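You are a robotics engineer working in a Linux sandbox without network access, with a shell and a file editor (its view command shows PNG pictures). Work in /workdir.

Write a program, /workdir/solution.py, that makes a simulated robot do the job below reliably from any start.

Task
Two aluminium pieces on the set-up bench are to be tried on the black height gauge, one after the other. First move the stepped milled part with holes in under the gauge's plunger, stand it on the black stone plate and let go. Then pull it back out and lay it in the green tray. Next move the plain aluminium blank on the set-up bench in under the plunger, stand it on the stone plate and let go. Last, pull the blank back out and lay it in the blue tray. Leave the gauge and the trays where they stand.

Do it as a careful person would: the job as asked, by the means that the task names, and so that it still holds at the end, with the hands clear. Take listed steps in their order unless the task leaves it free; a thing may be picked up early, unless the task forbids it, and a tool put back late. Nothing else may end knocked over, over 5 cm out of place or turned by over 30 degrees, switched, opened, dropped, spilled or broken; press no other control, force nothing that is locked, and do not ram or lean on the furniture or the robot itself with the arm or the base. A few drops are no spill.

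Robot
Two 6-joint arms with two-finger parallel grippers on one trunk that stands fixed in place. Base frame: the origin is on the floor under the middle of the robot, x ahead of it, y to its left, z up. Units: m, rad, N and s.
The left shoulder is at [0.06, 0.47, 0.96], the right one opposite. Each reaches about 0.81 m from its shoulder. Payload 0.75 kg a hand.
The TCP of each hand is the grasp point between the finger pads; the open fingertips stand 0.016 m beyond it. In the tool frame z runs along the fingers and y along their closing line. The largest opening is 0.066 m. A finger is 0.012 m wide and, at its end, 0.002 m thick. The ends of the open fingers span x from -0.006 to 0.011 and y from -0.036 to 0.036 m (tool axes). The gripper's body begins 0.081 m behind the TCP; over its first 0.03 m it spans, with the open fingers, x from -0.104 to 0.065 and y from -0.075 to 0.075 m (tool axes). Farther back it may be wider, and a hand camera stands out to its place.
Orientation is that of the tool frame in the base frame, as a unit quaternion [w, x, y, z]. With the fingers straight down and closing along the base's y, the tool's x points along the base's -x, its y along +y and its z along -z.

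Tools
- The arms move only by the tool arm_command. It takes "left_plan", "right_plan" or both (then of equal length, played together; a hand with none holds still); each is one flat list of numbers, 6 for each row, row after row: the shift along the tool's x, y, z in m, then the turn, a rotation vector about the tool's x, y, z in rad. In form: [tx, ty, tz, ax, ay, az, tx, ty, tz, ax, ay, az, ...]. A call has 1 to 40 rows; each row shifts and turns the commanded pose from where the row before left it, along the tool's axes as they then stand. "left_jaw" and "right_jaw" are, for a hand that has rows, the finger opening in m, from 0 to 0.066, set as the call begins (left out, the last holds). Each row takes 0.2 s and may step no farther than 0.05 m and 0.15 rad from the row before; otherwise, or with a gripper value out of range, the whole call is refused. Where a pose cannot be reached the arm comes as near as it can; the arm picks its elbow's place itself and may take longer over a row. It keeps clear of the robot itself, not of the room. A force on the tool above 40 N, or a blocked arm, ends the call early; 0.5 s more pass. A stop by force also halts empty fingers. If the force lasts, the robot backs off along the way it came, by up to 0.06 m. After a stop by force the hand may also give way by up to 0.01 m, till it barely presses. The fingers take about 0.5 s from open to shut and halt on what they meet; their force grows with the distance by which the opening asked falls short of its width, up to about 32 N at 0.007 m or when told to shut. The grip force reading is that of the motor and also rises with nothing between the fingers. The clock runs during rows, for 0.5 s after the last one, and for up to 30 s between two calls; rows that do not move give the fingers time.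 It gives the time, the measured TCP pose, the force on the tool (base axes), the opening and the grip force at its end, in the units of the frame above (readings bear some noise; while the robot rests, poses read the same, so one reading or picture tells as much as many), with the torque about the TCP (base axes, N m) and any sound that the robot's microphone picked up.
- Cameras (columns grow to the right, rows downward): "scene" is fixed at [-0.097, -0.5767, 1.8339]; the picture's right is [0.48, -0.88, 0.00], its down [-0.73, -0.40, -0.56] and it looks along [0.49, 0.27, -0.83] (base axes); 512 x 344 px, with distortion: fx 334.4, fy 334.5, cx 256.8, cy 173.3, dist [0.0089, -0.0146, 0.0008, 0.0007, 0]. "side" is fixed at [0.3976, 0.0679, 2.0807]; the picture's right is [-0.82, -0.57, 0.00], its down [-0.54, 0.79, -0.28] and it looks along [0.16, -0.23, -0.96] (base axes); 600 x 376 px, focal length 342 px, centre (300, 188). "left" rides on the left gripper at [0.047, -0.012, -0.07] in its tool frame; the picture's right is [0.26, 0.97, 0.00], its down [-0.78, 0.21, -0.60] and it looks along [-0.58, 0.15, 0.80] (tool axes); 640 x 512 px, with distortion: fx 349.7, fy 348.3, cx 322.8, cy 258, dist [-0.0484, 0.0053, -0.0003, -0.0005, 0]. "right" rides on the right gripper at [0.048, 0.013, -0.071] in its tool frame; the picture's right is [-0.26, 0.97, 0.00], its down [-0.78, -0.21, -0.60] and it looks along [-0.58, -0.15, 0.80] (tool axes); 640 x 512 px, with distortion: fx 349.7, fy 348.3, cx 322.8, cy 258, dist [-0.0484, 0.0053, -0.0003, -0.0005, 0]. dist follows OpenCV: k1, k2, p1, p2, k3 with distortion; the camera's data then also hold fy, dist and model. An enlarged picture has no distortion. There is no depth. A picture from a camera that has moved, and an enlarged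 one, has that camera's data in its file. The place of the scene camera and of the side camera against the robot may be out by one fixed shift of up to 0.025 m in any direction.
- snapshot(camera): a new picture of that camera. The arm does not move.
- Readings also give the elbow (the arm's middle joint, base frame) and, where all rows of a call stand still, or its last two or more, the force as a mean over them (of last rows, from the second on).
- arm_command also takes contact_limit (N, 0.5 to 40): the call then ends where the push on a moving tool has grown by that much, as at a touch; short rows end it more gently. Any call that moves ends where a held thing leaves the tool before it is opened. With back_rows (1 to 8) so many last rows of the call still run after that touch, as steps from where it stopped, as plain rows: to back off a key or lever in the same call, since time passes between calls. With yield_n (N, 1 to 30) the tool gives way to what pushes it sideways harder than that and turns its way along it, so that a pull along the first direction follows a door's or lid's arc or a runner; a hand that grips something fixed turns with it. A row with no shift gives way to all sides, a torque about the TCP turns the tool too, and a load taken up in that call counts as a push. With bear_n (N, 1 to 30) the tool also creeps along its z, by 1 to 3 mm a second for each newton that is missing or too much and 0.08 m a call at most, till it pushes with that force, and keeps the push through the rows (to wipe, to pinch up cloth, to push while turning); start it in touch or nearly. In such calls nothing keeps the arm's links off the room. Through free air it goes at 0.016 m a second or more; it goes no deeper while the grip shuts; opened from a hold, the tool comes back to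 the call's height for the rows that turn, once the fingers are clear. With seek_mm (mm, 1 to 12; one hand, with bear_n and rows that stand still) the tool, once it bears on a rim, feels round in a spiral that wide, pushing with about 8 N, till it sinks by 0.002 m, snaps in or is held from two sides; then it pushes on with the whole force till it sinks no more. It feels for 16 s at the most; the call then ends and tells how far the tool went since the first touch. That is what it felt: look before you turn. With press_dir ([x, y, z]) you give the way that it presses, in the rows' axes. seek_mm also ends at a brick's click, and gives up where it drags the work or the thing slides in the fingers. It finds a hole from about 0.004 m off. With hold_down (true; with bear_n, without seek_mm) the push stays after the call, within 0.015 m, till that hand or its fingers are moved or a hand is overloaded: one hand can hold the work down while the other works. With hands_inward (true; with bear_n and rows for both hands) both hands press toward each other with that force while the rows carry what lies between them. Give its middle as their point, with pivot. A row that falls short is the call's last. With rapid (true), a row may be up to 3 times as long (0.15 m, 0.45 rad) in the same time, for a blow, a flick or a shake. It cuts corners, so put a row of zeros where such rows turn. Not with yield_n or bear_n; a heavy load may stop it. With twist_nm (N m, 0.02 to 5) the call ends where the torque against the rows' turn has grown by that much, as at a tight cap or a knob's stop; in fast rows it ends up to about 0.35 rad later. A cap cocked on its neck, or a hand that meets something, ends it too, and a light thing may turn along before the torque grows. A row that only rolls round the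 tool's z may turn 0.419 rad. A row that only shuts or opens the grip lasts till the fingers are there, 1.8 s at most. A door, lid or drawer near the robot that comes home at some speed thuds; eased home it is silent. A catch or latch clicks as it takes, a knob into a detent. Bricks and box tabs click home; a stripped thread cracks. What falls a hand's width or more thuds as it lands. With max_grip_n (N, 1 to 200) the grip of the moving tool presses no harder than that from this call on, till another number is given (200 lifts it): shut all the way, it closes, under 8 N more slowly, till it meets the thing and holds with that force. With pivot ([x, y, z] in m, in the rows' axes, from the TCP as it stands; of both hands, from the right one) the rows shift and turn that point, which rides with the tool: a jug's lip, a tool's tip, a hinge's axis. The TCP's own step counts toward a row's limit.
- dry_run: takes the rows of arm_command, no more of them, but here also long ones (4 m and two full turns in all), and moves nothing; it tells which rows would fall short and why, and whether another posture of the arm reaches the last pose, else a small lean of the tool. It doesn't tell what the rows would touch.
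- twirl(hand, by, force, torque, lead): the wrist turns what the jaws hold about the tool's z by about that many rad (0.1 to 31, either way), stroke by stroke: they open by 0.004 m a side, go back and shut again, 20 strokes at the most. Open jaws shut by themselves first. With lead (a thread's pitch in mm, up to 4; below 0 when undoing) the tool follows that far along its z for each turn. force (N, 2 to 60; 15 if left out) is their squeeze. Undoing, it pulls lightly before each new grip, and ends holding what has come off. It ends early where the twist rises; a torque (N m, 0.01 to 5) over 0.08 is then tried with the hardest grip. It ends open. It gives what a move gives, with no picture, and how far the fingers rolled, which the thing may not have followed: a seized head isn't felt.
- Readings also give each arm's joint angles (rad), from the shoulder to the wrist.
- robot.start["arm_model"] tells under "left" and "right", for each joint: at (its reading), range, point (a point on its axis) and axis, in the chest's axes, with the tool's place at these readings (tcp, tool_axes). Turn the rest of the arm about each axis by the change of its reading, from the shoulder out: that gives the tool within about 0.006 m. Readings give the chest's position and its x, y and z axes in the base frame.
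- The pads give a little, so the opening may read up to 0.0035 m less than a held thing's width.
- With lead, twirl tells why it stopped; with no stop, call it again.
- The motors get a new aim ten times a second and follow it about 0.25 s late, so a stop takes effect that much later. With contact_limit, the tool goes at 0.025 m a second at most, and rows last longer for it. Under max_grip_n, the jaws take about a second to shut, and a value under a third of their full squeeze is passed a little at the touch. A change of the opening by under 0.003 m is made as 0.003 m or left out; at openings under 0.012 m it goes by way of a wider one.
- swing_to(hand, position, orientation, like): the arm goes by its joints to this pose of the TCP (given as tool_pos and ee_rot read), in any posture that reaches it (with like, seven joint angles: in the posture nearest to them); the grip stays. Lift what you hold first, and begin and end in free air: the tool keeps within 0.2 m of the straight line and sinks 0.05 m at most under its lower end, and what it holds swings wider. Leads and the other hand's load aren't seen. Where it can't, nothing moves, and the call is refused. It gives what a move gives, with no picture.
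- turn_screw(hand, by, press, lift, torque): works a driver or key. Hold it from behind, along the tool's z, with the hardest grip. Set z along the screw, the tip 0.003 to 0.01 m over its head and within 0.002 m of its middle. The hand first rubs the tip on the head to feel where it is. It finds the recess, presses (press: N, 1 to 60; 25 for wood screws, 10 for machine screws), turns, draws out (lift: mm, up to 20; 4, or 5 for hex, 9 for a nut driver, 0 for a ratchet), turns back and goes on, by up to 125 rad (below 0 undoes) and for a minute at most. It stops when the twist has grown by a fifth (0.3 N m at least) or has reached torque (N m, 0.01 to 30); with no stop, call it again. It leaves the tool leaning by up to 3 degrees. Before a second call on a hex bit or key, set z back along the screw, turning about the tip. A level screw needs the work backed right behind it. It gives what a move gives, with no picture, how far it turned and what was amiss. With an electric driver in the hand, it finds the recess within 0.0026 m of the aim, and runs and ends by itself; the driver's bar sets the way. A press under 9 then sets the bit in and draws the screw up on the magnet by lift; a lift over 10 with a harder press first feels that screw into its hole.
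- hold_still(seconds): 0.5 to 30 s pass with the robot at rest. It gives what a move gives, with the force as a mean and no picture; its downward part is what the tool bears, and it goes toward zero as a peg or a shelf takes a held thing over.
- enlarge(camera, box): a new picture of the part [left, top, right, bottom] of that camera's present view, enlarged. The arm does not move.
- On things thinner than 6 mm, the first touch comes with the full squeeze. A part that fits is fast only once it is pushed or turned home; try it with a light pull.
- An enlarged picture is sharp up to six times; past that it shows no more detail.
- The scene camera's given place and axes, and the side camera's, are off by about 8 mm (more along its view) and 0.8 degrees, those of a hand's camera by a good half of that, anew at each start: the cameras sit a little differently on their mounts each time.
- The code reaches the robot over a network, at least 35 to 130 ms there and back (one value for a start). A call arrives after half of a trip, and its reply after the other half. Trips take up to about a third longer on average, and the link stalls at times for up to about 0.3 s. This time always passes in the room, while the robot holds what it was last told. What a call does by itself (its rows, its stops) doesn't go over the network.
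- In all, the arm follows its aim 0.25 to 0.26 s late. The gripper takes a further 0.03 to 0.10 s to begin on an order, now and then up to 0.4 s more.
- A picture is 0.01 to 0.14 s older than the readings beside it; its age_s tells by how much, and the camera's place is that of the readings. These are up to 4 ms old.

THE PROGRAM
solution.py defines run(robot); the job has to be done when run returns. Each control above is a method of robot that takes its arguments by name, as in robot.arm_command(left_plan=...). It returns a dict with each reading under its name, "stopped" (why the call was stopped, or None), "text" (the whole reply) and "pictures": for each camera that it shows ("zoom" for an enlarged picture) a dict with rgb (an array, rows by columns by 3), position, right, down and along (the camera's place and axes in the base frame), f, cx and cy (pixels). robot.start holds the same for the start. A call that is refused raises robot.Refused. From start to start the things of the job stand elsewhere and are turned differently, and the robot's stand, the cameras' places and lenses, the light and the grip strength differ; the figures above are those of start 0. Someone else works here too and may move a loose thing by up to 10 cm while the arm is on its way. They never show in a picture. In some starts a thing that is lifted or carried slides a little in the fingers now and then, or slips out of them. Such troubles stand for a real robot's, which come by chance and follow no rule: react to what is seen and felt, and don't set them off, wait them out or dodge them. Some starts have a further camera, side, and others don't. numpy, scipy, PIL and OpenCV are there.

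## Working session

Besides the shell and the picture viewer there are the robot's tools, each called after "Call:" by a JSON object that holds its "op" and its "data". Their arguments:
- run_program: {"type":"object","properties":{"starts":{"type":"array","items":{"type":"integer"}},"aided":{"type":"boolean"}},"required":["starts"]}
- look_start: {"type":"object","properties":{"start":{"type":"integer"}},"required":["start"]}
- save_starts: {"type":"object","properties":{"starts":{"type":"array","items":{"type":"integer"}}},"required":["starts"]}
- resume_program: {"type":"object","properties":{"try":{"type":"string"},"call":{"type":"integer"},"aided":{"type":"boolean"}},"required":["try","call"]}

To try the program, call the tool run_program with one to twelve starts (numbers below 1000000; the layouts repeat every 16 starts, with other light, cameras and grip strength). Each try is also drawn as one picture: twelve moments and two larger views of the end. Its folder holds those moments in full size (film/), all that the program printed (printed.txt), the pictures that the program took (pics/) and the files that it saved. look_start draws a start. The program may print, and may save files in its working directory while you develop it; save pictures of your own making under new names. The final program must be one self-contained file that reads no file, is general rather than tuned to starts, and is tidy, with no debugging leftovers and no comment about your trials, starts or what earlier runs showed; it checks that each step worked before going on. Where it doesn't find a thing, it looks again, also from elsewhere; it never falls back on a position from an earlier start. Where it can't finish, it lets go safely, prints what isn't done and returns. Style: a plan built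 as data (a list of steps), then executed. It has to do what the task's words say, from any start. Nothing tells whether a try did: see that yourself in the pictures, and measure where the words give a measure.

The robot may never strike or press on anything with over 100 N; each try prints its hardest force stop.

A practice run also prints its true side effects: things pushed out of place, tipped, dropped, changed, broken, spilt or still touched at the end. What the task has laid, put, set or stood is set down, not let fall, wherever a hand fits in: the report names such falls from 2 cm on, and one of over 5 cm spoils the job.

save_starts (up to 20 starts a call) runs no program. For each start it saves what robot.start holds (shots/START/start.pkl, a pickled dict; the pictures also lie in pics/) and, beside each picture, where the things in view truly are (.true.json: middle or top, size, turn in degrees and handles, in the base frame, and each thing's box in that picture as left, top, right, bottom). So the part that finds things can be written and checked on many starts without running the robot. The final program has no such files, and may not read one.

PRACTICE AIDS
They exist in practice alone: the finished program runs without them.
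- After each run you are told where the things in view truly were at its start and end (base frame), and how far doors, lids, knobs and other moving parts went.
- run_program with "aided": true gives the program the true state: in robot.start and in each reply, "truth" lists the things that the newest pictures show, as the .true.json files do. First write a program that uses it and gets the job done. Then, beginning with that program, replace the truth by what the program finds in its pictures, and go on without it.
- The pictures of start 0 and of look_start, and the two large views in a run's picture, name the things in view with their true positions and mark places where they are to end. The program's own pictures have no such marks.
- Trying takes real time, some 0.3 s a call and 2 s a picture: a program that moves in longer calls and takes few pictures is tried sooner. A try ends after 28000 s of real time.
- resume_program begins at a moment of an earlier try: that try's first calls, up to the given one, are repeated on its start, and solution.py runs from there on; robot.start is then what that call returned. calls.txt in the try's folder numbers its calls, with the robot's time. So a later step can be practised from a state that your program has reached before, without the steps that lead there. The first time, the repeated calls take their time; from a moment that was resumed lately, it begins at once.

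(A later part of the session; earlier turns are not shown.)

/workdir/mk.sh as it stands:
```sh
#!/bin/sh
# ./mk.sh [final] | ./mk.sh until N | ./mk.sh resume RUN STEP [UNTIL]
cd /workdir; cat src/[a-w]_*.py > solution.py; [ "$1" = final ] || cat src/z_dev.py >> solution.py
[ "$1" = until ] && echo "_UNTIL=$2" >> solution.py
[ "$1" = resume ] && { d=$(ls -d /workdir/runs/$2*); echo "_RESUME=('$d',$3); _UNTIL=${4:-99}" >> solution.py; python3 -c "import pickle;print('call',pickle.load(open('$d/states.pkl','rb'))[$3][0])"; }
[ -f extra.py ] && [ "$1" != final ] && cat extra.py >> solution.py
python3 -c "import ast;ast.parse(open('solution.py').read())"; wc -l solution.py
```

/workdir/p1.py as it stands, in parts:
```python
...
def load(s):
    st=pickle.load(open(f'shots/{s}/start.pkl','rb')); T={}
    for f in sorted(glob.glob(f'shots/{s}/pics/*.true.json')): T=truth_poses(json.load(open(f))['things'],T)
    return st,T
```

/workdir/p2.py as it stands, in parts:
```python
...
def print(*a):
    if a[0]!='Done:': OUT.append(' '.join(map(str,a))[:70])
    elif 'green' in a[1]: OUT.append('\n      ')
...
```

```bash
cd /workdir && cat src/e_arm.py src/d_map.py
```

```text
# --------------------------------------------------------------------------
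# Moving an arm
# --------------------------------------------------------------------------

class Setback(Exception):
    """Something did not go as planned; the step may be tried again."""


class Overload(Setback):
    """An arm has stopped because of the force on it."""


class Shortfall(Setback):
    """An arm has not got to a pose that it was sent to."""


Held = namedtuple("Held", "body hold width")  # hold is the tool's pose in the body's frame


def friction(joints, load):
    """How far each joint's aim has to lead it to make it go backward (first row) and forward (second row)."""
    lifting = 0.03 + 0.03 * np.sin(joints[1])
    leads = np.array([[-0.003, -lifting, -0.014, -0.004, -0.006, -0.003], [0.003, -0.002, 0.004, 0.005, 0.004, 0.003]])
    return leads - load * np.array([0.0, 0.028, 0.013, 0.0, 0.006, 0.0])


class Arm:
    """An arm with its hand and camera. Joints are as they read; poses are where the tool truly is."""

    LOW = np.array([-1.5, -0.6, 0.25, -2.5, 0.17, -2.8])
    HIGH = np.array([1.5, 1.5, 2.45, 2.5, 2.1, 2.8])
    LEVERS = np.array([0.7, 0.6, 0.45, 0.2, 0.2, 0.2])
    OFFSET_DOUBT = np.array([1.6, 1.0, 1.5, 4.0, 2.0, 3.0]) * DEGREE
    LOCAL_DOUBT = np.array([0.0025] * 3 + [0.009] * 3)
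    STRENGTH = 14.5  # N m that the shoulder can be trusted to raise

    def __init__(self, robot, side, chart):
        self.robot, self.side, self.map = robot, side, chart
        self.chain = Chain(robot.start["arm_model"][side], np.array(robot.start["chest position"]))
        self.read(robot.start)
        self.aim = self.last_look = self.chain.pose(self.joints)
        self.bias = np.zeros((2, 6))  # what the joints need beyond friction()
        self.errors = np.zeros(12)  # offsets of the joints, then a nudge of the tool that holds only nearby
        self.mount = self.given_mount = inverse(self.aim) @ camera_pose(robot.start["pictures"][side])
        self.mount_quality = 0.0
        self.held = None
        self.load = 0.0  # kg that the hand bears; below zero it presses down
        self.points = hand_points(side, OPEN)
        chart.loosen(self, np.r_[self.OFFSET_DOUBT, self.LOCAL_DOUBT])

    def read(self, reply):
        rotation = Rotation.from_quat(np.roll(reply[self.side + "_ee_rot"], -1)).as_matrix()
        self.joints = self.chain.joints(frame(rotation, reply[self.side + "_tool_pos"]))
        self.gap = reply[self.side + "_finger_gap"]

    def pose_at(self, joints, errors=None):
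        errors = self.errors if errors is None else errors
        return nudged(self.chain.pose(joints + errors[:6]), errors[6:])

    @property
    def pose(self):
        return self.pose_at(self.joints)

    def distance(self, points):
        return np.linalg.norm((points - self.chain.shoulder)[..., :2], axis=-1)

    def joints_for(self, poses, least_bend=0.27):
        """Joints for the poses; out of reach, those that come nearest."""
        return self.chain.joints(nudged(poses, -self.errors[6:]), least_bend + self.errors[2]) - self.errors[:6]

    def effort(self, poses, load=0.0, least_bend=0.1):
        """A cost that grows as the elbow or the wrist straightens, and is infinite beyond the joints' limits."""
        joints = self.joints_for(poses, least_bend)
        cost = (np.maximum(0.75 - joints[..., 2], 0) / 0.35) ** 2 + (np.maximum(0.5 - joints[..., 4], 0) / 0.25) ** 2
        cost += load * (np.maximum(0.9 - joints[..., 2], 0) / 0.1) ** 2
        return np.where(((joints > self.LOW) & (joints < self.HIGH)).all(-1), cost, np.inf)

    def overstrain(self, joints, load):
        """By how much the torque of the arm's weight and its load is beyond the shoulder's strength."""
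        reach = self.distance(self.chain.pose(joints)[..., :3, 3])
        return np.maximum(5.5 * np.sin(joints[..., 1]) + (11.3 + 9.8 * load) * reach - self.STRENGTH, 0.0)

    def slopes(self):
        camera = self.pose @ self.mount
        return np.column_stack([difference(self.pose_at(self.joints, self.errors + step) @ self.mount, camera)
                                for step in np.eye(12) * 1e-5]) / 1e-5

    def adjust(self, change):
        self.errors = self.errors + change

    def view(self):
        """A picture from the hand. The fingers in it show how the camera sits on the hand, and are then covered."""
        picture = self.robot.snapshot(camera=self.side)["pictures"][self.side]
        reading = camera_pose(picture) @ inverse(self.given_mount)
        keep = np.exp(-separation(reading, self.last_look) / 0.2)
        self.joints, self.last_look = self.chain.joints(reading), reading
        self.errors[6:] *= keep
        self.map.loosen(self, np.r_[[0.0005] * 6, self.LOCAL_DOUBT * np.sqrt(1 - keep ** 2)], np.repeat([1.0, keep], 6))
        if self.mount_quality < 0.85:
            prior = np.diag(np.repeat([0.003, 0.006, 1e-6, 1e-6], 3) ** 2)
            fingers = {seen_fingers(self.side, self.gap): frame()}
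            fit = find_camera(View(picture, self, self.given_mount), prior, fingers)
            if fit.overall > self.mount_quality:
                self.mount, self.mount_quality = fit.camera, fit.overall
        view = View(picture, self, self.pose @ self.mount, 0.625)
        for side in (1, -1):
            view.cover(apply(self.pose, finger_corners(self.gap, side)))
        if self.held:
            view.cover(apply(self.pose @ inverse(self.held.hold), self.held.body.points), 8)
        return view

    def send(self, aims, **options):
        """Command the arm through the poses, in rows that are short enough."""
        rows = []
        for aim in aims:
            for pose in straight(self.aim, aim, 0.028)[1:]:
                step, self.aim = inverse(self.aim) @ pose, pose
                rows.append(np.r_[step[:3, 3], turn_vector(step[:3, :3])])
        for first in range(0, len(rows), 40):
            plan = np.ravel(rows[first:first + 40]).tolist()
            try:
                reply = self.robot.arm_command(**{self.side + "_plan": plan}, **options)
            except self.robot.Refused as refusal:
                self.anchor()
                raise Setback(f"the {self.side} arm refused to move: {refusal}") from refusal
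            self.read(reply)
            stop, short = reply["stopped"], any("reach" in key for key in reply)
            if stop or short:
                self.anchor()
                kind = Shortfall if not stop else Overload if "force" in stop else Setback
                raise kind(f"the {self.side} arm was held up: {stop or 'a pose is out of its reach'}")

    def anchor(self):
        """Set the robot's aim to where the arm stands, so that it is known."""
        self.aim = self.chain.pose(self.joints)
        orientation = np.roll(Rotation.from_matrix(self.aim[:3, :3]).as_quat(), 1).tolist()
        with suppress(self.robot.Refused):
            self.read(self.robot.swing_to(hand=self.side, position=self.aim[:3, 3].tolist(), orientation=orientation))

    def follow(self, route, pace, learn=True):
        """Go through the joints of the route. A stretched arm may read its own friction as a bump; it tries on."""
        for tries_left in (2, 1, 0):
            try:
                return self.drive(route, pace, learn)
            except Overload:
                if not tries_left or self.joints[2] > 0.85:
                    raise
                route = route[np.linalg.norm((route - self.joints) * self.LEVERS, axis=1).argmin():]

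    def drive(self, route, pace, learn):
        """Command the route, easing in and out, and lead each joint by as much as it will trail."""
        if self.load > 0 and self.overstrain(self.joints, self.load) and route[-1, 1] > self.joints[1] - 0.04:
            route = self.chain.leant(route, self.joints[1])
        route = np.vstack([self.joints, route])
        lengths = np.r_[0.0, np.cumsum(np.linalg.norm(np.diff(route, axis=0) * self.LEVERS, axis=1))]
        shares = (1 - np.cos(np.linspace(0, np.pi, int(1.6 * lengths[-1] / pace) + 3))) / 2
        goals = np.column_stack([np.interp(shares * lengths[-1], lengths, column) for column in route.T])
        at, run, aims = self.joints, np.zeros(6), []
        for goal in goals[1:]:
            step = np.where(np.abs(goal - at) > 0.001, goal - at, 0.0)
            run = np.where(step * run < 0, step, run + step)
            backward, forward = friction(goal, self.load) + self.bias
            leads = (forward + backward) / 2 + np.sign(run) * (forward - backward) / 2
            aims += [at + leads] * (not aims)
            at = at + step
            aims.append(at + leads)
        self.send(self.chain.pose(np.array(aims + aims[-1:])))
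        if learn:
            missed = np.array([run < 0, run > 0]) * np.clip(at - self.joints, -0.02, 0.02)
            self.bias = np.clip(self.bias + missed, -0.03, 0.03)

    def settle(self, pose, tolerance=0.0015, tries=4):
        """Close in on a pose that the arm has come near."""
        goal = self.joints_for(pose)
        for _ in range(tries):
            if separation(self.pose, self.pose_at(goal), 0.05) < tolerance:
                break
            self.follow(goal[None], 0.01)

    def line(self, pose, pace=0.015, learn=True):
        self.follow(self.joints_for(straight(self.pose, pose, 0.01)[1:]), pace, learn)

    def reach(self, pose, tolerance=0.0015):
        self.line(pose)
        self.settle(pose, tolerance)

    def jaw(self, opening, force=200.0):
        with suppress(Shortfall):
            self.send([self.aim] * 4, **{self.side + "_jaw": opening}, max_grip_n=force)


# --------------------------------------------------------------------------
# The map: where the things, the cameras and the hands truly are
# --------------------------------------------------------------------------

LEVEL_STEP = np.array([0.003, 0.003, 0.0, 0.0, 0.0, 0.06])  # about how far the nearest upright guess is off


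def merit(fit, body):
    """How believable a fit of the body is."""
    return fit.quality[body] - fit.strain


class Map:
    """One Kalman filter over the places of the bodies and the errors of the eyes, which are cameras and arms."""

    def __init__(self, bodies):
        self.bodies, self.rows, self.spread = bodies, {}, np.zeros((0, 0))
        self.misses = {body: [] for body in bodies}  # where a close look has not found it

    def loosen(self, part, doubt, keep=0.0):
        """Keep only that share of the part's old doubt and its ties to the others, and add a new doubt."""
        if part not in self.rows:
            self.rows[part] = len(self.spread) + np.arange(len(doubt))
            self.spread = np.pad(self.spread, (0, len(doubt)))
        rows = self.rows[part]
        self.spread[:, rows] *= keep
        self.spread.T[:, rows] *= keep
        self.spread[rows, rows] += np.square(doubt)

    def placed(self, but=None):
        return {body: body.pose for body in self.bodies if body.pose is not None and body is not but}

    def prior(self, view, placed):
        """How the camera and the bodies hang on the filter's numbers, and the covariance that this gives them."""
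        slopes = np.zeros((6 + 6 * len(placed), len(self.spread)))
        slopes[:6, self.rows[view.eye]] = view.eye.slopes()
        for i, body in enumerate(placed):
            slopes[6 + 6 * i + np.arange(6), self.rows[body]] = 1.0
        noise = np.r_[[0.0007] * 3, [0.002] * 3, [0.0006, 0.0006, 1e-5, 1e-5, 1e-5, 0.004] * len(placed)]
        return slopes, slopes @ self.spread @ slopes.T + np.diag(noise ** 2)

    def learn(self, fit):
        """Pass what a fit has shown on to the bodies and the eyes."""
        slopes, prior = self.prior(fit.view, fit.placed)
        gain = self.spread @ slopes.T @ inverse(prior)
        self.spread -= gain @ (prior - fit.spread) @ gain.T
        self.spread = (self.spread + self.spread.T) / 2
        for part, rows in self.rows.items():
            part.adjust(gain[rows] @ fit.change)

    def fit(self, view, placed):
        return find_camera(view, self.prior(view, placed)[1], placed)

    def look(self, view, body):
        """A view made ready for seeking the body: its camera is fitted to the other bodies."""
        others = self.placed(but=body)
        known = self.fit(view, others)
        return view, self.prior(view, others)[1], known.camera if known.overall > SEEN else view.pose

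    def search(self, view, body, centre, radius):
        """The best fit of the body, upright within radius of centre; None if the view shows no place for it."""
        poses = self.standing(view, body, centre, radius)
        found = find_body([self.look(view, body)], self.placed(but=body), body, poses, LEVEL_STEP) if len(poses) else []
        return max((fits[0] for fits in found), key=lambda fit: merit(fit, body), default=None)

    def search_fallen(self, looks, piece, radius):
        """Adopt the pose of a piece, any way up, that all the looks bear out best; say whether there is one."""
        def belief(fits):
            return np.mean([merit(fit, piece) for fit in fits]) - 0.07 * (tilt_of(fits[0].placed[piece]) > 0.001)

        guesses = ((self.standing(looks[-1][0], piece, piece.place, radius), LEVEL_STEP),
                   (self.tumbled(piece, piece.place, radius), np.repeat([0.003, 0.09], 3)))
        found = [fits for poses, step in guesses if len(poses)
                 for fits in find_body(looks, self.placed(but=piece), piece, poses, step)]
        best = max(found, key=belief)
        if belief(best) > 0.45:
            self.adopt(best[-1], piece)
        return belief(best) > 0.45

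    def adopt(self, fit, body):
        """Put the body where a search has found it."""
        body.pose = fit.placed[body]
        self.loosen(body, body.doubt(0.1, 0.5))
        placed = self.placed()
        self.learn(refine(fit.view, self.prior(fit.view, placed)[1], fit.camera, placed, (3, 2, 2)))

    def sight(self, view, body, radius, enough=SEEN):
        """Look for the body in a view, first where it should be and then within radius; learn from it if it shows."""
        fit = self.fit(view, {body: body.pose, **self.placed(but=body)})
        if merit(fit, body) < body.sure and not body.is_tilted:
            other = self.search(view, body, body.place, radius)
            if other and merit(other, body) > max(merit(fit, body) + 0.05, SEEN):
                self.adopt(other, body)
                return True
        if merit(fit, body) > enough:
            self.learn(fit)
        return merit(fit, body) > enough

    def floor(self, points):
        """The height of the bench, or of the tray or plate that lies on it, under each of the points."""
        heights = np.full(np.shape(points)[:-1], BENCH)
        for stand in self.placed():
            if isinstance(stand, Stand):
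                heights = np.maximum(heights, stand.height_under(points))
        return heights

    def is_level(self, places, radius):
        """Whether the floor is of one height all round each of the places."""
        return np.ptp(self.floor(places[:, None] + level(span(0, 315, 45) * DEGREE) * radius), axis=1) == 0

    def tumbled(self, piece, centre, radius):
        """Poses of a piece any way up within radius of centre, let down so that they rest on two sides."""
        cells, steps = span(-0.16, 0.16, 0.002), span(-radius, radius, 0.007)
        ground = self.floor(centre + np.stack(np.meshgrid(cells, cells, 0.0), -1)[:, :, 0]).astype(np.float32)
        spots, sides = np.column_stack(combinations(steps, steps)), level(span(0, 315, 45) * DEGREE)
        poses = []
        for attitude in frame(Rotation.random(4000, 0).as_matrix()) @ frame(position=-piece.middle):
            points = apply(attitude, piece.points)
            points = points[points[:, 2] < 0.008]
            rises = look_up(ground, (spots[:, None] + points[:, :2] - cells[0]) / 0.002) - points[:, 2]
            touching = rises > rises.max(1, keepdims=True) - 0.007
            steady = (touching @ (points @ sides.T > 0).astype(np.float32)).all(1)
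            poses.append(shifted(attitude, np.c_[spots + centre[:2], rises.max(1) - 0.002][steady]))
        return np.concatenate(poses)

    def standing(self, view, body, centre, radius):
        """Upright poses that the body could have, in view and within reach of the job."""
        steps = span(-radius, radius, 0.005 if isinstance(body, Piece) else 0.007)
        spots = np.column_stack(combinations(centre[0] + steps, centre[1] + steps, BENCH))
        if isinstance(body, Piece):
            spots[:, 2] = self.floor(spots)
        keep = view.shows(spots + UP * 0.02) & (np.abs(spots[:, :2] - WORK_MIDDLE) < WORK_HALF).all(1)
        for other in self.placed(but=body):
            keep &= other.distance(spots + UP * 0.016) > 0.014
        for miss in self.misses[body] if isinstance(view.eye, FixedCamera) else []:
            keep &= np.linalg.norm(spots - miss, axis=1) > 0.025
        if body.colour is not None:
            ring = level(span(0, 315, 45) * DEGREE) * 0.08
            keep &= view.coloured(spots[:, None] + ring, body.colour).mean(1) > 0.6
        return upright(spots[keep, None], body.yaws + (0.0 if body.pose is None else body.yaw)).reshape(-1, 4, 4)


class FixedCamera:
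    """A camera that stands in the room, a little off its given place."""

    DOUBT = np.array([0.015] * 3 + [0.012] * 3)

    def __init__(self, robot, name, chart):
        self.robot, self.name = robot, name
        self.picture = robot.start["pictures"][name]
        self.pose = camera_pose(self.picture)
        chart.loosen(self, self.DOUBT)

    def slopes(self):
        return np.eye(6)

    def adjust(self, change):
        self.pose = nudged(self.pose, change)

    def enlarged(self, centre, radius):
        """An enlarged picture of what lies within radius of centre; None if that is out of sight."""
        x, y, depth = apply(inverse(self.pose), centre)
        size = np.array(self.picture["rgb"].shape[1::-1])
        pixel = np.array([x, y]) / depth * self.picture["f"] + (self.picture["cx"], self.picture["cy"])
        if depth < 0.1 or np.any(np.abs(pixel - size / 2) > size / 2 + 0.5 * radius / depth * self.picture["f"]):
            return None
        half = size / size[1] * np.clip(radius / depth * self.picture["f"], size[1] / 12, size[1] / 2)
        pixel = np.clip(pixel, half, size - half)
        corners = np.r_[pixel - half, pixel + half].round().astype(int).tolist()
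        return self.robot.enlarge(camera=self.name, box=corners)["pictures"]["zoom"]

    def view(self, picture):
        return View(picture, self, self.pose)
```

```bash
cd /workdir && cat src/b_shapes.py; cat fresh.py; cat p2.py; cat p5.py; cat p7.py
```

```text
# --------------------------------------------------------------------------
# Shapes of the things
# --------------------------------------------------------------------------

BENCH = 0.85
WORK_MIDDLE, WORK_HALF = np.array([(0.64, -0.08), (0.17, 0.77)])  # the strip of the bench that the arms can reach
TRAY_FLOOR, TRAY_RIM = 0.004, 0.021
PLATE_TOP = 0.04
PLUNGER_TIP = 0.07
KNOB_HEIGHT, KNOB_WIDTH = 0.292, 0.024
OPEN = 0.066
SEEN, SURE, CERTAIN = 0.5, 0.66, 0.77  # how well a picture has to bear a body out
PAD = frame(position=(0.004, 0.0, 0.01))  # where the fingers touch what they grip, in the tool frame
FINGERTIP = frame(position=(0.006, 0.0, 0.016))


def box(x, y, z):
    """A box between the given (low, high) bounds, as centre, half size and corner radius."""
    bounds = np.array([x, y, z], float)
    return np.r_[bounds.mean(1), np.ptp(bounds, axis=1) / 2, 0.0]


def block(width, length, bottom, top):
    return box((-length / 2, length / 2), (-width / 2, width / 2), (bottom, top))


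def post(x, y, radius, bottom, top):
    return np.array([x, y, (bottom + top) / 2, radius, radius, (top - bottom) / 2, radius])


def distance_to(solids, points, limit=0.04):
    """How far each point is from the nearest of the solids, up to a limit; below zero inside."""
    result = np.full(points.shape[:-1], limit)
    x, y, z = np.moveaxis(points, -1, 0).copy()
    for cx, cy, cz, hx, hy, hz, radius in solids:
        near = (np.abs(x - cx) < hx + limit) & (np.abs(y - cy) < hy + limit) & (np.abs(z - cz) < hz + limit)
        side = corner_distance(np.abs(x[near] - cx) - hx + radius, np.abs(y[near] - cy) - hy + radius) - radius
        result[near] = np.minimum(result[near], corner_distance(side, np.abs(z[near] - cz) - hz))
    return result


def corner_distance(a, b):
    return np.hypot(np.maximum(a, 0), np.maximum(b, 0)) + np.minimum(np.maximum(a, b), 0)


def edge(start, end, spacing, faces=np.zeros(6), radius=0.0):
    """Rows for short bits of an edge: place, extent, the normals of the faces there, and an outline's offset."""
    count = max(1, round(np.linalg.norm(end - start) / spacing))
    step = (end - start) / count
    return [np.r_[start + step * (i + 0.5), step, np.ravel(faces), radius] for i in range(count)]


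def edges_of(solids, spacing, trim=0.0):
    """Rows for the edges of the boxes, less trim at each end, and for the outlines of the posts."""
    rows, axes = [], np.eye(3)
    for solid in solids:
        centre, half, radius = solid[:3], solid[3:6], solid[6]
        for along in range(3):
            run = axes[along] * (half[along] - trim)
            if radius == 0 and half[along] > trim + 0.002:
                for a, b in ((1, 1), (1, -1), (-1, 1), (-1, -1)):
                    faces = a * axes[along - 1], b * axes[along - 2]
                    middle = centre + (faces[0] + faces[1]) * half
                    rows += edge(middle - run, middle + run, spacing, faces)
        if radius:
            run = UP * half[2]
            for side in (radius, -radius):
                rows += edge(centre - run, centre + run, spacing, radius=side)
    return np.array(rows)


def outline(solids, spacing):
    """Points along the edges of boxes, with their corners."""
    edges = edges_of(solids, spacing)
    ends = np.vstack([edges[:, :3] + side * edges[:, 3:6] for side in (-0.5, 0.5)])
    return np.unique(ends.round(5), axis=0)


class Body:
    """A rigid thing: solids to keep clear of, edges to find it by, and its pose, with the origin at its foot."""

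    yaws = span(-90, 80, 10) * DEGREE
    colour = None
    sure = SURE  # how well a picture has to bear it out for no other place to be tried
    fallen = False  # whether it has been let fall and not seen since

    def __init__(self, name, solids, edges=np.zeros((0, 13)), pose=None):
        self.name, self.solids, self.pose = name, np.array(solids), pose
        self.edges = edges[distance_to(self.solids, edges[:, :3]) + np.abs(edges[:, 12]) > -0.001]
        corners = np.vstack([self.solids[:, :3] + side * self.solids[:, 3:6] for side in (-1, 1)])
        self.middle, self.radius = (corners.min(0) + corners.max(0)) / 2, np.linalg.norm(np.ptp(corners, axis=0)) / 2

    @property
    def place(self):
        return self.pose[:3, 3]

    @property
    def yaw(self):
        return bearing(self.pose[:, 0])

    @property
    def is_tilted(self):
        return tilt_of(self.pose) > 0.001

    def local(self, points):
        return apply(inverse(self.pose), points)

    def distance(self, points):
        return distance_to(self.solids, self.local(points))

    def doubt(self, shift, angle):
        """Doubts about the six numbers of its pose. What stands upright can only have moved on its level."""
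        return np.repeat([shift, angle], 3) * (1 if self.is_tilted else np.array([1, 1, 0, 0, 0, 1]))

    def adjust(self, change):
        self.pose = nudged(self.pose, change)


class Piece(Body):
    """A work piece, long along its x; the last of its solids is the one to grip.

    tipping is how it can raise the plunger by itself, coming from the side, tipped on a long edge of its foot. Each
    stage gives the degrees that it leans toward the plunger, the millimetres that the nearer edge of its top is beyond
    the plunger, and the millimetres that it is lifted off the plate.
    """

    def __init__(self, name, solids, tipping):
        super().__init__(name, solids, edges_of(solids, 0.005))
        self.tipping = tipping
        self.length, self.width = 2 * self.solids[-1, 3:5]
        self.height = self.solids[-1, 2] + self.solids[-1, 5]
        masses = 2700 * np.prod(2 * self.solids[:, 3:6], axis=1)
        self.mass, self.middle = masses.sum(), masses @ self.solids[:, :3] / masses.sum()
        self.points = outline(self.solids[np.unique([0, len(solids) - 1])], 0.012)
        self.raised = np.maximum(self.points, (-1.0, -1.0, 0.016))  # the same, clear of what the piece stands on

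    def gap_to(self, point, poses):
        """How far the top is from a point, seen from above, at each of the poses; below zero if the point is over it."""
        x, y, _ = np.moveaxis(np.abs(apply(inverse(poses), point)), -1, 0)
        return corner_distance(x - self.length / 2, y - self.width / 2)

    def lean(self, pose):
        """How far the piece is from standing, at that pose. A plain block stands either way up."""
        return np.abs(wrapped(tilt_of(pose), np.pi)) if len(self.solids) == 1 else tilt_of(pose)


def milled_part():
    """The stepped part. Tipped away from the plunger, it scoops that up with its flange and carries it over its top."""
    lugs = [box((side * 0.0295, side * 0.038), (-0.0155, 0.0155), (0.0065, 0.0135)) for side in (1, -1)]
    return Piece("milled part", [block(0.05, 0.08, 0.0, 0.0065), *lugs, block(0.028, 0.055, 0.0065, 0.038)],
                 [(0, -12, 0), (-30, -16, 0), (-60, -18, 7), (-60, -3, 7), (-45, 3, 7), (-24, 11, 7)])


def blank():
    """The plain block. Tipped toward the plunger, it gets an edge under the tip and is then lifted against that."""
    return Piece("blank", [block(0.05, 0.08, 0.0, 0.04)], [(0, -15, 0), (26, -15, 0), (50, -13, 0), (50, 5, 0),
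                                                           (50, 9, 12), (50, 22, 8), (48, 23, 0), (25, 27, 0)])


class Stand(Body):
    """A thing to stand pieces on; the first of its solids bears them."""

    def margin(self, points):
        """How far inside the bearing face the points lie, seen from above."""
        return (self.solids[0, 3:5] - np.abs(self.local(points)[..., :2] - self.solids[0, :2])).min(-1)

    def height_under(self, points):
        """The height of its foot, rim and all, under each of the points; zero beside it."""
        foot = self.solids[self.solids[:, 2] < PLATE_TOP]
        over = (np.abs(self.local(points)[..., None, :2] - foot[:, :2]) < foot[:, 3:5]).all(-1)
        return (over * (BENCH + foot[:, 2] + foot[:, 5])).max(-1)


class Tray(Stand):
    """A tray; colour is the channel that outshines the others. Being nearly square, it also fits fairly crosswise."""

    yaws = span(-90, 85, 5) * DEGREE
    sure = 0.9

    def __init__(self, name, colour):
        walls = [box((-0.124, 0.124), (side * 0.107, side * 0.114), (0.0, TRAY_RIM)) for side in (1, -1)]
        walls += [box((side * 0.117, side * 0.124), (-0.114, 0.114), (0.0, TRAY_RIM)) for side in (1, -1)]
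        edges = edges_of([block(0.229, 0.249, 0.0, TRAY_RIM)], 0.01, trim=0.012)
        super().__init__(name, [block(0.214, 0.234, 0.0, TRAY_FLOOR), *walls], edges)
        self.colour = colour


class Gauge(Stand):
    """The height gauge. Its origin lies under the plunger, and y runs from there to the column."""

    yaws = span(-30, 30, 6) * DEGREE

    def __init__(self):
        plate = box((-0.075, 0.075), (-0.065, 0.135), (0.0, PLATE_TOP))
        head = box((-0.029, 0.029), (-0.0145, 0.0145), (0.181, 0.2505))
        arm = box((-0.018, 0.018), (0.0145, 0.124), (0.204, 0.2345))
        column, aerial = post(0.0, 0.106, 0.014, PLATE_TOP, 0.29), post(0.024, 0.008, 0.0025, 0.251, 0.275)
        clamp = box((-0.045, -0.018), (0.096, 0.116), (0.21, 0.23))
        button = box((-0.007, 0.007), (-0.021, -0.0145), (0.187, 0.201))
        plunger = [post(0.0, 0.0, 0.004, PLUNGER_TIP, 0.181), post(0.0, 0.0, 0.004, 0.251, 0.273),
                   post(0.0, 0.0, KNOB_WIDTH / 2, KNOB_HEIGHT - 0.009, KNOB_HEIGHT + 0.009)]
        edges = np.vstack([edges_of([plate, column, aerial, *plunger], 0.007), edges_of([head, arm], 0.007, 0.006)])
        super().__init__("gauge", [plate, head, arm, column, aerial, clamp, button, *plunger], edges)


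def finger_corners(gap, side):
    """Corners of a finger in the tool frame: the tip, the blade 56 mm behind it, the root, and the blade's window."""
    corners = np.array([(-0.0008, 0.0, 0.016), (0.0092, 0.0, 0.016), (0.0092, 0.0017, 0.016),
                        (-0.0191, 0.0046, -0.04), (0.0206, 0.0046, -0.04), (0.0206, 0.0252, -0.04),
                        (-0.028, 0.006, -0.066), (0.02, 0.006, -0.058),
                        (0.0034, 0.0015, -0.0022), (0.0112, 0.0046, -0.04), (-0.0092, 0.0046, -0.04)])
    return (corners + LEFT * gap / 2) * (1, side, 1)


def finger_edges(gap, pairs, spacing):
    fingers = [finger_corners(gap, side) for side in (1, -1)]
    return np.vstack([edge(corners[a], corners[b], spacing) for corners in fingers for a, b in pairs])


def hand_solids(side):
    """The finger rail, the bracket above it, the camera below it, and the gripper's body, in the tool frame."""
    camera = 0.0125 if side == "right" else -0.0125
    return [box((-0.03, 0.03), (-0.075, 0.075), (-0.111, -0.081)),
            box((-0.104, -0.03), (-0.021, 0.021), (-0.12, -0.096)),
            box((0.046, 0.066), (camera - 0.01, camera + 0.01), (-0.09, -0.063)),
            box((-0.04, 0.04), (-0.035, 0.035), (-0.22, -0.111))]


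def hand_points(side, gap):
    """Points all over a hand, to measure its room by."""
    solids = hand_solids(side)
    blades = finger_edges(gap, ((0, 3), (1, 4), (2, 5), (3, 6), (0, 5)), 0.009)[:, :3]
    corners = [finger_corners(gap, side) for side in (1, -1)]
    return np.vstack([outline(solids[:3], 0.012), outline(solids[3:], 0.03), blades, *corners])


def hand_body(side, gap, pose):
    """A hand as a thing that the other hand has to keep clear of."""
    tips = box((-0.008, 0.013), (-gap / 2 - 0.012, gap / 2 + 0.012), (-0.012, 0.016))
    blades = box((-0.02, 0.021), (-gap / 2 - 0.025, gap / 2 + 0.025), (-0.081, -0.012))
    return Body(side + " hand", [*hand_solids(side), tips, blades], pose=pose)


def seen_fingers(side, gap):
    """The fingers, with the edges that their own camera sees."""
    edges = finger_edges(gap, ((0, 1), (0, 3), (1, 4), (2, 5), (8, 9), (8, 10)), 0.003)
    return Body("fingers", hand_solids(side)[:1], edges)
_ji0=Job.__init__
def _ji(s,rec):
    now=rec.start; rec.start=_pk.load(open('/workdir/shots/%d/start.pkl'%_FRESH,'rb')); _ji0(s,rec)
    for a in s.arms: a.read(now); a.anchor()
Job.__init__=_ji
exec(open('p1.py').read())
# kinematic mock: checks planning only
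rng=np.random.default_rng(0); OUT=[]
def follow(self,route,pace,learn=True):
    route=np.vstack([self.joints,route]); P=self.pose_at(np.linspace(route[:-1],route[1:],8)).reshape(-1,4,4)
    if all(b.pose is not None for b in J.map.bodies):
        ob=[b for b in J.obstacles(self) if not isinstance(b,Piece)]
        pts=apply(P,hand_points(self.side,self.gap))
        for c,who in [(b.distance(pts).min(),b.name[:2]) for b in ob]+[(pts[...,2].min()-BENCH,'be')]:
            if c<J.low and not(self.held and self.held.body is J.gauge): J.low,J.who=c,who+('H' if self.held else '')
    if self.held and self.held.body is not J.gauge: J.bends+=list(route[:,2]); J.pitch=min(J.pitch,route[:,4].min())
    if not((route[1:]>Arm.LOW-.1)&(route[1:]<Arm.HIGH+.1)).all(): OUT.append(f'LIMIT{route[-1].round(2)}')
    self.joints=route[-1]
def jaw(self,o,f=200): self.gap=o or (self.held.width if self.held else 0)
Arm.follow=follow; Arm.jaw=jaw; Arm.anchor=lambda s:None; Arm.view=lambda s:type('V',(),{})()
Map.sight=lambda s,v,b,r,e=0:True; Job.glance=lambda s,a:None
def find(self,b,p=None): b.pose=T[b.name.split()[0]]; self.map.loosen(b,b.doubt(.1,.5))
Job.find=find
_mv=Job.move
def mv(self,piece,plan):
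    m=_mv(self,piece,plan)
    dip=lambda P: np.degrees(np.arcsin(-P[2,2]))
    if m.arm:
        g=m.goal[:3,3]; ref=min([self.gauge,self.things['green tray'],self.things['blue tray']],key=lambda b:np.linalg.norm(b.place-g)); pad=(m.hold@PAD)[:3,3]
        OUT.append(f"{'W' if len(m.way)>1 else dict(lift='C',slide='S',drag='D')[m.manner]}{m.arm.side[0]} c{m.cost:.0f} d{dip(m.hold):.0f}/{dip(m.way[-1]):.0f} h{np.degrees(wrapped(bearing(m.hold[:,2]),np.pi)):.0f} b{np.hypot(*pad[:2])*1e3:.0f} ({(g-ref.place)[0]*1e3:.0f},{(g-ref.place)[1]*1e3:.0f};{np.degrees(wrapped(bearing(m.goal[:,0]),np.pi)):.0f})"+self.txt)
    else: OUT.append('-')
    return m
Job.move=mv
_sd=Job.set_down
def sd(self,arm):
    p=arm.held.body; _sd(self,arm); p.pose=nudged(p.pose,rng.normal(size=6)*[.002,.002,0,0,0,.04]); b=self.bends; self.txt=f' m{self.low*1e3:.0f}{self.who} e{b[0]:.2f}/{min(b):.2f}/{b[-1]:.2f} p{self.pitch:.2f}'.replace('0.','.'); self.low=1; self.bends=[]; self.pitch=9
Job.set_down=sd
_lp=Job.lift_plunger
def lp(self):
    _lp(self); OUT.append("P"); self.low=1
Job.lift_plunger=lp
_n=Job.drag
def drag(self,arm,p,h,e):
    _n(self,arm,p,h,e); a=arm.joints
    for k in range(20):
        q=nudged(p.pose,rng.normal(size=6)*[.005,.005,0,0,0,.2])
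        if p.gap_to(self.gauge.place,q)>.004: p.pose=q; break
    self.txt=f' m{self.low*1e3:.0f}{self.who} roll{np.degrees(np.arcsin(h[2,1])):.0f}'; self.low=1
Job.drag=drag
_i=Job.__init__
def init(self,r):
    global J; _i(self,r); J=self; self.low=1; self.bends=[]; self.pitch=9
Job.__init__=init
_p=print
def print(*a):
    if a[0]!='Done:': OUT.append(' '.join(map(str,a))[:70])
    elif 'green' in a[1]: OUT.append('\n      ')
if __name__=='__main__':
  for s in map(int,sys.argv[1:]):
    st,T=load(s); OUT.clear(); t=time.time(); run(R(st)); _p(s,f'[{time.time()-t:.0f}s]',' | '.join(OUT),flush=True)
# p5.py LAYOUT piece x y yaw : detours planned from a pose on the plate
exec(open('p2.py').read().split("if __name__")[0])
st,T=load(int(sys.argv[1])); J=Job(R(st)); J.get_ready(); J.survey(); p=J.things[{'m':'milled part','b':'blank'}[sys.argv[2]]]
x,y,w=map(float,sys.argv[3:6]); p.pose=J.gauge.pose@upright((x/1e3,y/1e3,PLATE_TOP),w*DEGREE)
t=time.time()
for m in J.detours(p):
    P=p.pose@m.hold; _p(m.manner,m.arm.side,f'c{m.cost:.0f} dip{np.degrees(np.arcsin(-P[2,2])):.0f} head{np.degrees(bearing(P[:,2])):.0f} ytilt{np.degrees(np.arcsin(P[2,1])):.0f}',(P[:3,3]-J.gauge.place)*1e3,(m.goal[:3,3]-J.gauge.place)*1e3)
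_p(time.time()-t)
# p7.py LAYOUT... : what can be done with a piece anywhere on the plate
exec(open('p2.py').read().split("if __name__")[0])
YAW={0:(52,-15),1:(60,30),4:(67,60),5:(75,90),6:(60,60),7:(-60,-45),8:(60,22),9:(60,55),15:(67,0),12:(67,45)}
for L in map(int,sys.argv[1:]):
    st,T=load(L); J=Job(R(st)); J.get_ready(); J.survey(); rows={}
    for k,(name,tray) in enumerate((('milled part','green tray'),('blank','blue tray'))):
        p=J.things[name]; old=p.pose
        for x in (40,25,10,-10,-30):
            s=''
            for y in (70,50,30,10,-10,-25):
                p.pose=J.gauge.pose@upright((x/1e3,y/1e3,PLATE_TOP),YAW[L][k]*DEGREE); pts=apply(p.pose,p.points)
                if J.gauge.margin(pts).min()<-.008 or p.distance(apply(J.gauge.pose,(0,.106,.043)))<.014: s+='    .'; continue
                ms=J.detours(p); g=[m.cost for m in ms if m.manner!=DRAG]; d=[m.cost for m in ms if m.manner==DRAG]
                s+=('_' if not J.is_clear_of_plunger(p) else ' ').rjust(2)+(f'g{min(min(g),99):02.0f}' if g and min(g)<min(d+[1e9]) else f'D{min(min(d),99):02.0f}' if d else '---')
            rows[x]=rows.get(x,'')+s+'   |'
        p.pose=old
    _p('layout',L,YAW[L]); [_p(f'{x:4d}',r) for x,r in rows.items()]; sys.stdout.flush()
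```

```bash
cd /workdir && rm -f extra.py && ./mk.sh final && grep -n "nudge\b\|def nudge\|plan_push" old3/final_v1.py | head; sed -n '/def nudge(/,/def carry/p' old3/final_v1.py | head -50; grep -l "nudge" runs/*/ev.txt 2>/dev/null | head -20; cat p1.py | head -30; python3 -c "
import pickle
s=pickle.load(open('shots/101/start.pkl','rb'));print(s['arm_model']['right']['range'])"
```

```text
1920 solution.py
57:def nudged(pose, change):
858:        self.errors = np.zeros(12)  # offsets of the joints, then a nudge of the tool that holds only nearby
1284:def plan_push(arm, piece, obstacles):
1689:                self.nudge(piece)
1732:    def nudge(self, piece):
1735:        push = plan_push(arm, piece, self.obstacles(arm, piece))
    def nudge(self, piece):
        """Push one end of a piece that lies across the arm's reach, with shut fingers, to turn it."""
        arm = self.nearest_arm(piece)
        push = plan_push(arm, piece, self.obstacles(arm, piece))
        if push is None:
            raise Setback(f"the {piece.name} is out of reach")
        if self.come_near(arm, piece.pose @ push[0], piece):
            arm.jaw(0.0, 10.0)
            for pose in piece.pose @ push:
                arm.reach(pose, 0.003)
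            arm.line(shifted(backed(arm.pose, 0.05), UP * 0.02))
            arm.jaw(OPEN)
            self.map.loosen(piece, piece.doubt(0.01, 0.3), keep=1.0)

    def lift_plunger(self):
        """Have the left hand take the plunger by its knob and hold it above the height of the pieces."""
        arm, gauge = self.left, self.gauge
        self.look_at(arm, gauge, 0.16)
        for looks in range(3):
            hold = plunger_hold(arm, gauge, self.obstacles(arm))
            if hold is None:
                raise Setback("the plunger is out of the left hand's reach")
            grip = inverse(gauge.pose) @ hold
            if self.come_near(arm, hold, gauge, looks):
                self.close_on(arm, gauge.pose @ grip, gauge, KNOB_WIDTH, 14.0)
                arm.line(shifted(arm.pose, UP * PLUNGER_RISE), 0.006)
                arm.settle(shifted(gauge.pose @ arm.held.hold, UP * PLUNGER_RISE), 0.003)
                return
        raise Setback("the gauge does not show clearly")

    def lower_plunger(self):
        """Ease the plunger down till it all but rests, on a piece if one is under it, and let go."""
        arm = self.left
        tops = [PLATE_TOP + body.height for body in self.map.placed()
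                if isinstance(body, Piece) and self.is_under_plunger(body)]
        rise = max(tops + [PLUNGER_TIP]) - PLUNGER_TIP + 0.003
        arm.line(shifted(self.gauge.pose @ arm.held.hold, UP * rise), 0.005, learn=False)
        self.release(arm)

    def let_go(self):
        """Set down whatever the hands still hold."""
        for arm in self.arms:
            if arm.held and arm.held.body is self.gauge:
                self.lower_plunger()
            elif arm.held and abs(arm.gap - arm.held.width) < 0.0065:
                self.put_by(arm)
            elif arm.held:
                self.note_place(arm, 0.02)
                arm.held.body.fallen = True
                self.release(arm)
exec(open('dev.py').read())
class R:
    def __init__(s,st): s.start=st
def load(s):
    st=pickle.load(open(f'shots/{s}/start.pkl','rb')); T={}
    for f in sorted(glob.glob(f'shots/{s}/pics/*.true.json')): T=truth_poses(json.load(open(f))['things'],T)
    return st,T
[[-3.05433, 3.05433], [-1.81514, 1.22173], [0.0, 0.0], [0.03491, 3.10669], [-3.05433, 3.05433], [-1.8326, 2.19911], [-3.05433, 3.05433]]
```

```bash
cd /workdir && (python3 p2.py 0 1 2 3 4 5 6 7 > o1.txt 2>&1 & python3 p2.py 8 9 10 11 12 13 14 15 > o2.txt 2>&1; wait); cat o1.txt o2.txt | sed -E 's/ d-?[0-9]+\/-?[0-9]+ h-?[0-9]+ b[0-9]+//g; s/ e[0-9.\/]+ p[0-9.]+//g' | cut -c1-230 | head -60
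```

```text
0 [56s] Cr c19 (-44,-34;52) m15gaH | Wr c18 (-4,-5;50) m11gaH | Sr c1 (-44,-34;52) m14gaH | Cr c15 (-48,-47;-57) m2beH | 
       | Cr c18 (-44,-34;-15) m15gaH | Wr c18 (-6,0;0) m10gaH | Sr c1 (-44,-34;-15) m17gaH | Cr c0 (0,0;-30) m17gaH
1 [36s] Cr c21 (-44,-34;75) m15gaH | Wr c21 (-3,-5;60) m11gaH | Sr c1 (-52,30;60) m11gaH | Cl c2 (0,0;-66) m14gr | 
       | Cr c19 (-52,-34;15) m17gaH | Wr c19 (-6,-2;20) m11gaH | Sr c1 (-52,-34;15) m16ga | Cr c0 (0,0;0) m16gaH
2 [25s] Cr c3 (-44,-34;67) m15gaH | P | Sr c2 (-2,-6;70) m13gaH | Sr c2 (-52,30;67) m13gaH | Cl c1 (0,0;-59) m15grH | 
       | Cr c1 (-52,-34;15) m17gaH | P | Sr c1 (0,0;20) m15gaH | Sr c1 (-52,-34;15) m18gaH | Cr c0 (22,0;-15) m17blH
3 [22s] Cr c3 (-44,-34;67) m14be | P | Sr c3 (-2,-6;70) m10blH | Sr c2 (-52,30;67) m13gaH | Cl c1 (0,0;-80) m15grH | 
       | Cr c3 (-52,-34;15) m12be | P | Sr c1 (0,0;20) m13gaH | Sr c1 (-52,-34;15) m16ga | Cr c0 (22,0;-15) m16blH
4 [23s] Cr c3 (-44,-34;67) m15gaH | P | Sr c2 (-2,-6;70) m13gaH | Sr c2 (-52,22;67) m13gaH | Cl c1 (0,0;-63) m15grH | 
       | Cr c2 (-44,-42;60) m17gaH | P | Sr c1 (0,0;60) m14gaH | Sr c1 (-44,-42;60) m14ga | Cr c0 (0,-0;60) m16blH
5 [27s] Cr c2 (-44,-34;82) m15gaH | P | Sr c2 (0,0;80) m13gaH | Sr c3 (-52,22;67) m5gaH | Cl c1 (0,0;-88) m15grH | 
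       | Cr c1 (-52,-34;15) m16bl | P | Sr c1 (0,0;15) m15gaH | Sr c1 (-52,-34;15) m16ga | Cr c0 (0,0;0) m13gaH
6 [12s] Cr c21 (-60,-50;60) m12bl | P | Sr c11 (-12,-14;50) m16gaH | Sr c5 (-52,22;60) m14bl | Cl c1 (0,0;55) m15grH | 
       | Cr c16 (-60,-50;60) m12be | P | Sr c8 (-7,-10;55) m5bl | Sr c8 (-60,-50;68) m12blH | Cr c4 (22,0;45) m8blH
7 [35s] Cr c32 (-60,-50;-30) m14bl | Wl c20 (-6,2;-15) m12gaH | Sl c1 (-44,46;-15) m14gaH | Cl c0 (0,0;30) m14gaH | 
       | Sr c7 (-2,-233;-9) m14bl | Cr c21 (-60,-50;30) m12be | P | Sr c11 (-10,-6;30) m18gaH | Sl c11 (-60,-50;22) m18ga | Cr c7 (-44,-0;-15) m4beH
8 [17s] Cr c11 (-52,-42;60) m14be | P | Sr c6 (-3,-5;65) m3blH | Sl c5 (-44,38;82) m14ga | Cl c1 (0,0;-61) m15grH | 
       | Cr c9 (-60,-50;22) m12be | P | Sr c5 (-5,-3;25) m18gaH | Sr c4 (-52,-42;22) m18gaH | Cr c2 (22,0;0) m8blH
9 [18s] Cr c13 (-60,-50;60) m12bl | P | Sr c7 (-5,-11;65) m3blH | Sr c4 (-52,22;67) m14bl | Cl c1 (0,0;-69) m15grH | 
       | Cr c10 (-60,-50;22) m12be | P | Sr c6 (-5,-3;25) m18gaH | Sr c6 (-52,-42;15) m19gaH | Cr c4 (22,0;0) m8blH
10 [26s] Cr c3 (-44,-34;67) m15gaH | P | Sr c2 (0,0;70) m13gaH | Sr c2 (-52,22;67) m11gaH | Cl c1 (0,0;-75) m14gr | 
       | Cr c1 (-52,-34;15) m17gaH | P | Sr c1 (0,0;15) m15gaH | Sr c1 (-52,-34;15) m18gaH | Cr c0 (0,0;-15) m16bl
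11 [26s] Cr c2 (-44,-34;75) m15gaH | P | Sr c2 (0,0;75) m13gaH | Sr c2 (-52,22;67) m10gaH | Cl c1 (0,0;-75) m15grH | 
       | Cr c1 (-44,-34;-90) m17gaH | P | Sr c1 (0,0;80) m12gaH | Sr c0 (-44,-34;-90) m13gaH | Cr c0 (0,0;-90) m12bl
12 [23s] Cr c3 (-44,-34;67) m14be | P | Sr c3 (-2,-6;70) m7blH | Sr c2 (-52,22;75) m13gaH | Cl c1 (0,0;-64) m15grH | 
       | Cr c2 (-52,-42;68) m17ga | P | Sr c2 (0,0;65) m12bl | Sr c1 (-52,-34;75) m14ga | Cr c1 (-22,-0;-90) m12bl
13 [24s] Cr c3 (-44,-34;67) m15gaH | P | Sr c2 (0,0;65) m13gaH | Sr c2 (-52,22;60) m8gaH | Cl c1 (0,0;-77) m14grH | 
       | Cr c3 (-52,-34;75) m17gaH | P | Sr c1 (0,0;70) m14gaH | Sr c1 (-44,-34;90) m14ga | Cr c1 (0,0;75) m14bl
14 [22s] Cr c3 (-44,-34;67) m15gaH | P | Sr c2 (-2,-6;70) m13gaH | Sr c2 (-52,22;75) m13gaH | Cl c1 (0,0;-70) m15grH | 
       | Cr c3 (-52,-42;67) m12be | P | Sr c1 (0,0;60) m11gaH | Sr c1 (-44,-42;60) m15ga | Cr c0 (0,-0;75) m14bl
15 [28s] Cr c3 (-44,-34;67) m15ga | P | Sr c2 (0,0;65) m13gaH | Sr c2 (-52,22;60) m10gaH | Cl c1 (0,0;-68) m14gr | 
       | Cr c2 (-44,-42;0) m11gaH | P | Sr c1 (0,0;5) m15gaH | Sr c1 (-44,-34;-15) m13gaH | Cr c1 (22,0;-30) m15gaH
```

```bash
cd /workdir && cat dev.py | head -20; cat ed.py; mkdir -p old3/src_rake && cp src/*.py old3/src_rake/ && (timeout 550 python3 p7.py 9 > o1.txt 2>&1 & timeout 550 python3 p7.py 15 > o2.txt 2>&1; wait); cat o1.txt o2.txt | head -30
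```

```text
import pickle,glob,time,json,sys
for f in sorted(glob.glob('src/[a-w]_*.py')): exec(compile(open(f).read(),f,'exec'))
np.set_printoptions(precision=1,suppress=True,linewidth=200)
D=np.radians
turn_z=lambda a: turn(UP,a)
def truth_poses(tr,T=None):
    T={} if T is None else T
    for t in tr or []:
        n=t['name']
        if n in('milled part','aluminium blank'): T[n.split()[-1] if n[0]=='a' else 'milled']=frame(turn_z(D(t['yaw']+90)),t['centre'][:2]+[t['foot_top_z'][0]])
        elif n=='gauge plate': T['gauge']=frame(turn_z(D(t['yaw']+90)),t['top'][:2]+[.85])
        elif 'tray' in n and 'top' in t and n.split()[0] in('blue','green'): T[n.split()[0]]=frame(turn_z(D(t['yaw'])),t['top'][:2]+[.85])
    return T
def bodies(T):
    B=dict(milled=milled_part(),blank=blank(),gauge=Gauge(),blue=Tray('blue',2),green=Tray('green',1))
    for k in B: B[k].pose=T.get(k)
    return B
def overlay(view,camera,items,text='',k=1,flip=False,gamma=.7):
    im=(255*(np.clip(view.image[:,:,::-1],0,255)/255)**gamma).astype(np.uint8); im[view.free<.5]=im[view.free<.5]//2+np.uint8([0,0,50])
    im=cv2.resize(im,None,fx=k,fy=k,interpolation=cv2.INTER_CUBIC)
def sub(f,a,b,n=1):
    s=open(f).read(); assert s.count(a)>=1,(f,a); s=s.replace(a,b) if n==0 else s.replace(a,b,n); open(f,'w').write(s)
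def between(f,a,b,new):
    s=open(f).read(); i=s.index(a); j=s.index(b,i) if b else len(s); open(f,'w').write(s[:i]+new+s[j:])
A,B,C,M,E_,F,G,Z=['src/'+n+'.py' for n in 'a_geometry b_shapes c_vision d_map e_arm f_plan g_job z_dev'.split()]
layout 9 (60, 55)
  40   ---  ---  ---  ---  ---  ---   |    .    .    .    .    .    .   |
  25   ---  ---  --- _---  ---  ---   |  ---  --- _--- _--- _g28  g25   |
  10     .    . _D46 _D48 _g24 _g23   |    . _--- _D60 _g17 _g18 _g24   |
 -10     .    .  g09 _g10 _g14 _g14   |    .    . _g25 _g15 _g15 _g12   |
 -30     .  g05  g06  g05 _g07  g11   |    .  g19  g18 _g17 _g11 _g12   |
layout 15 (67, 0)
  40   ---  ---  ---  ---  g08  g04   |    .  --- _--- _g26 _g34 _D32   |
  25     .  ---  g32 _---  g06  g05   |    .  g08 _--- _g05 _g05 _D30   |
  10     .    . _g16 _g06 _g05 _g04   |    .  g06 _g08 _g04 _g04 _g05   |
 -10     .  D25 _g05 _g04 _g02 _g02   |    .  g04 _g05 _g03 _g03 _g03   |
 -30     .  g03  g03  g03  g02  g02   |    .  g03 _g04 _g03 _g02 _g02   |
```

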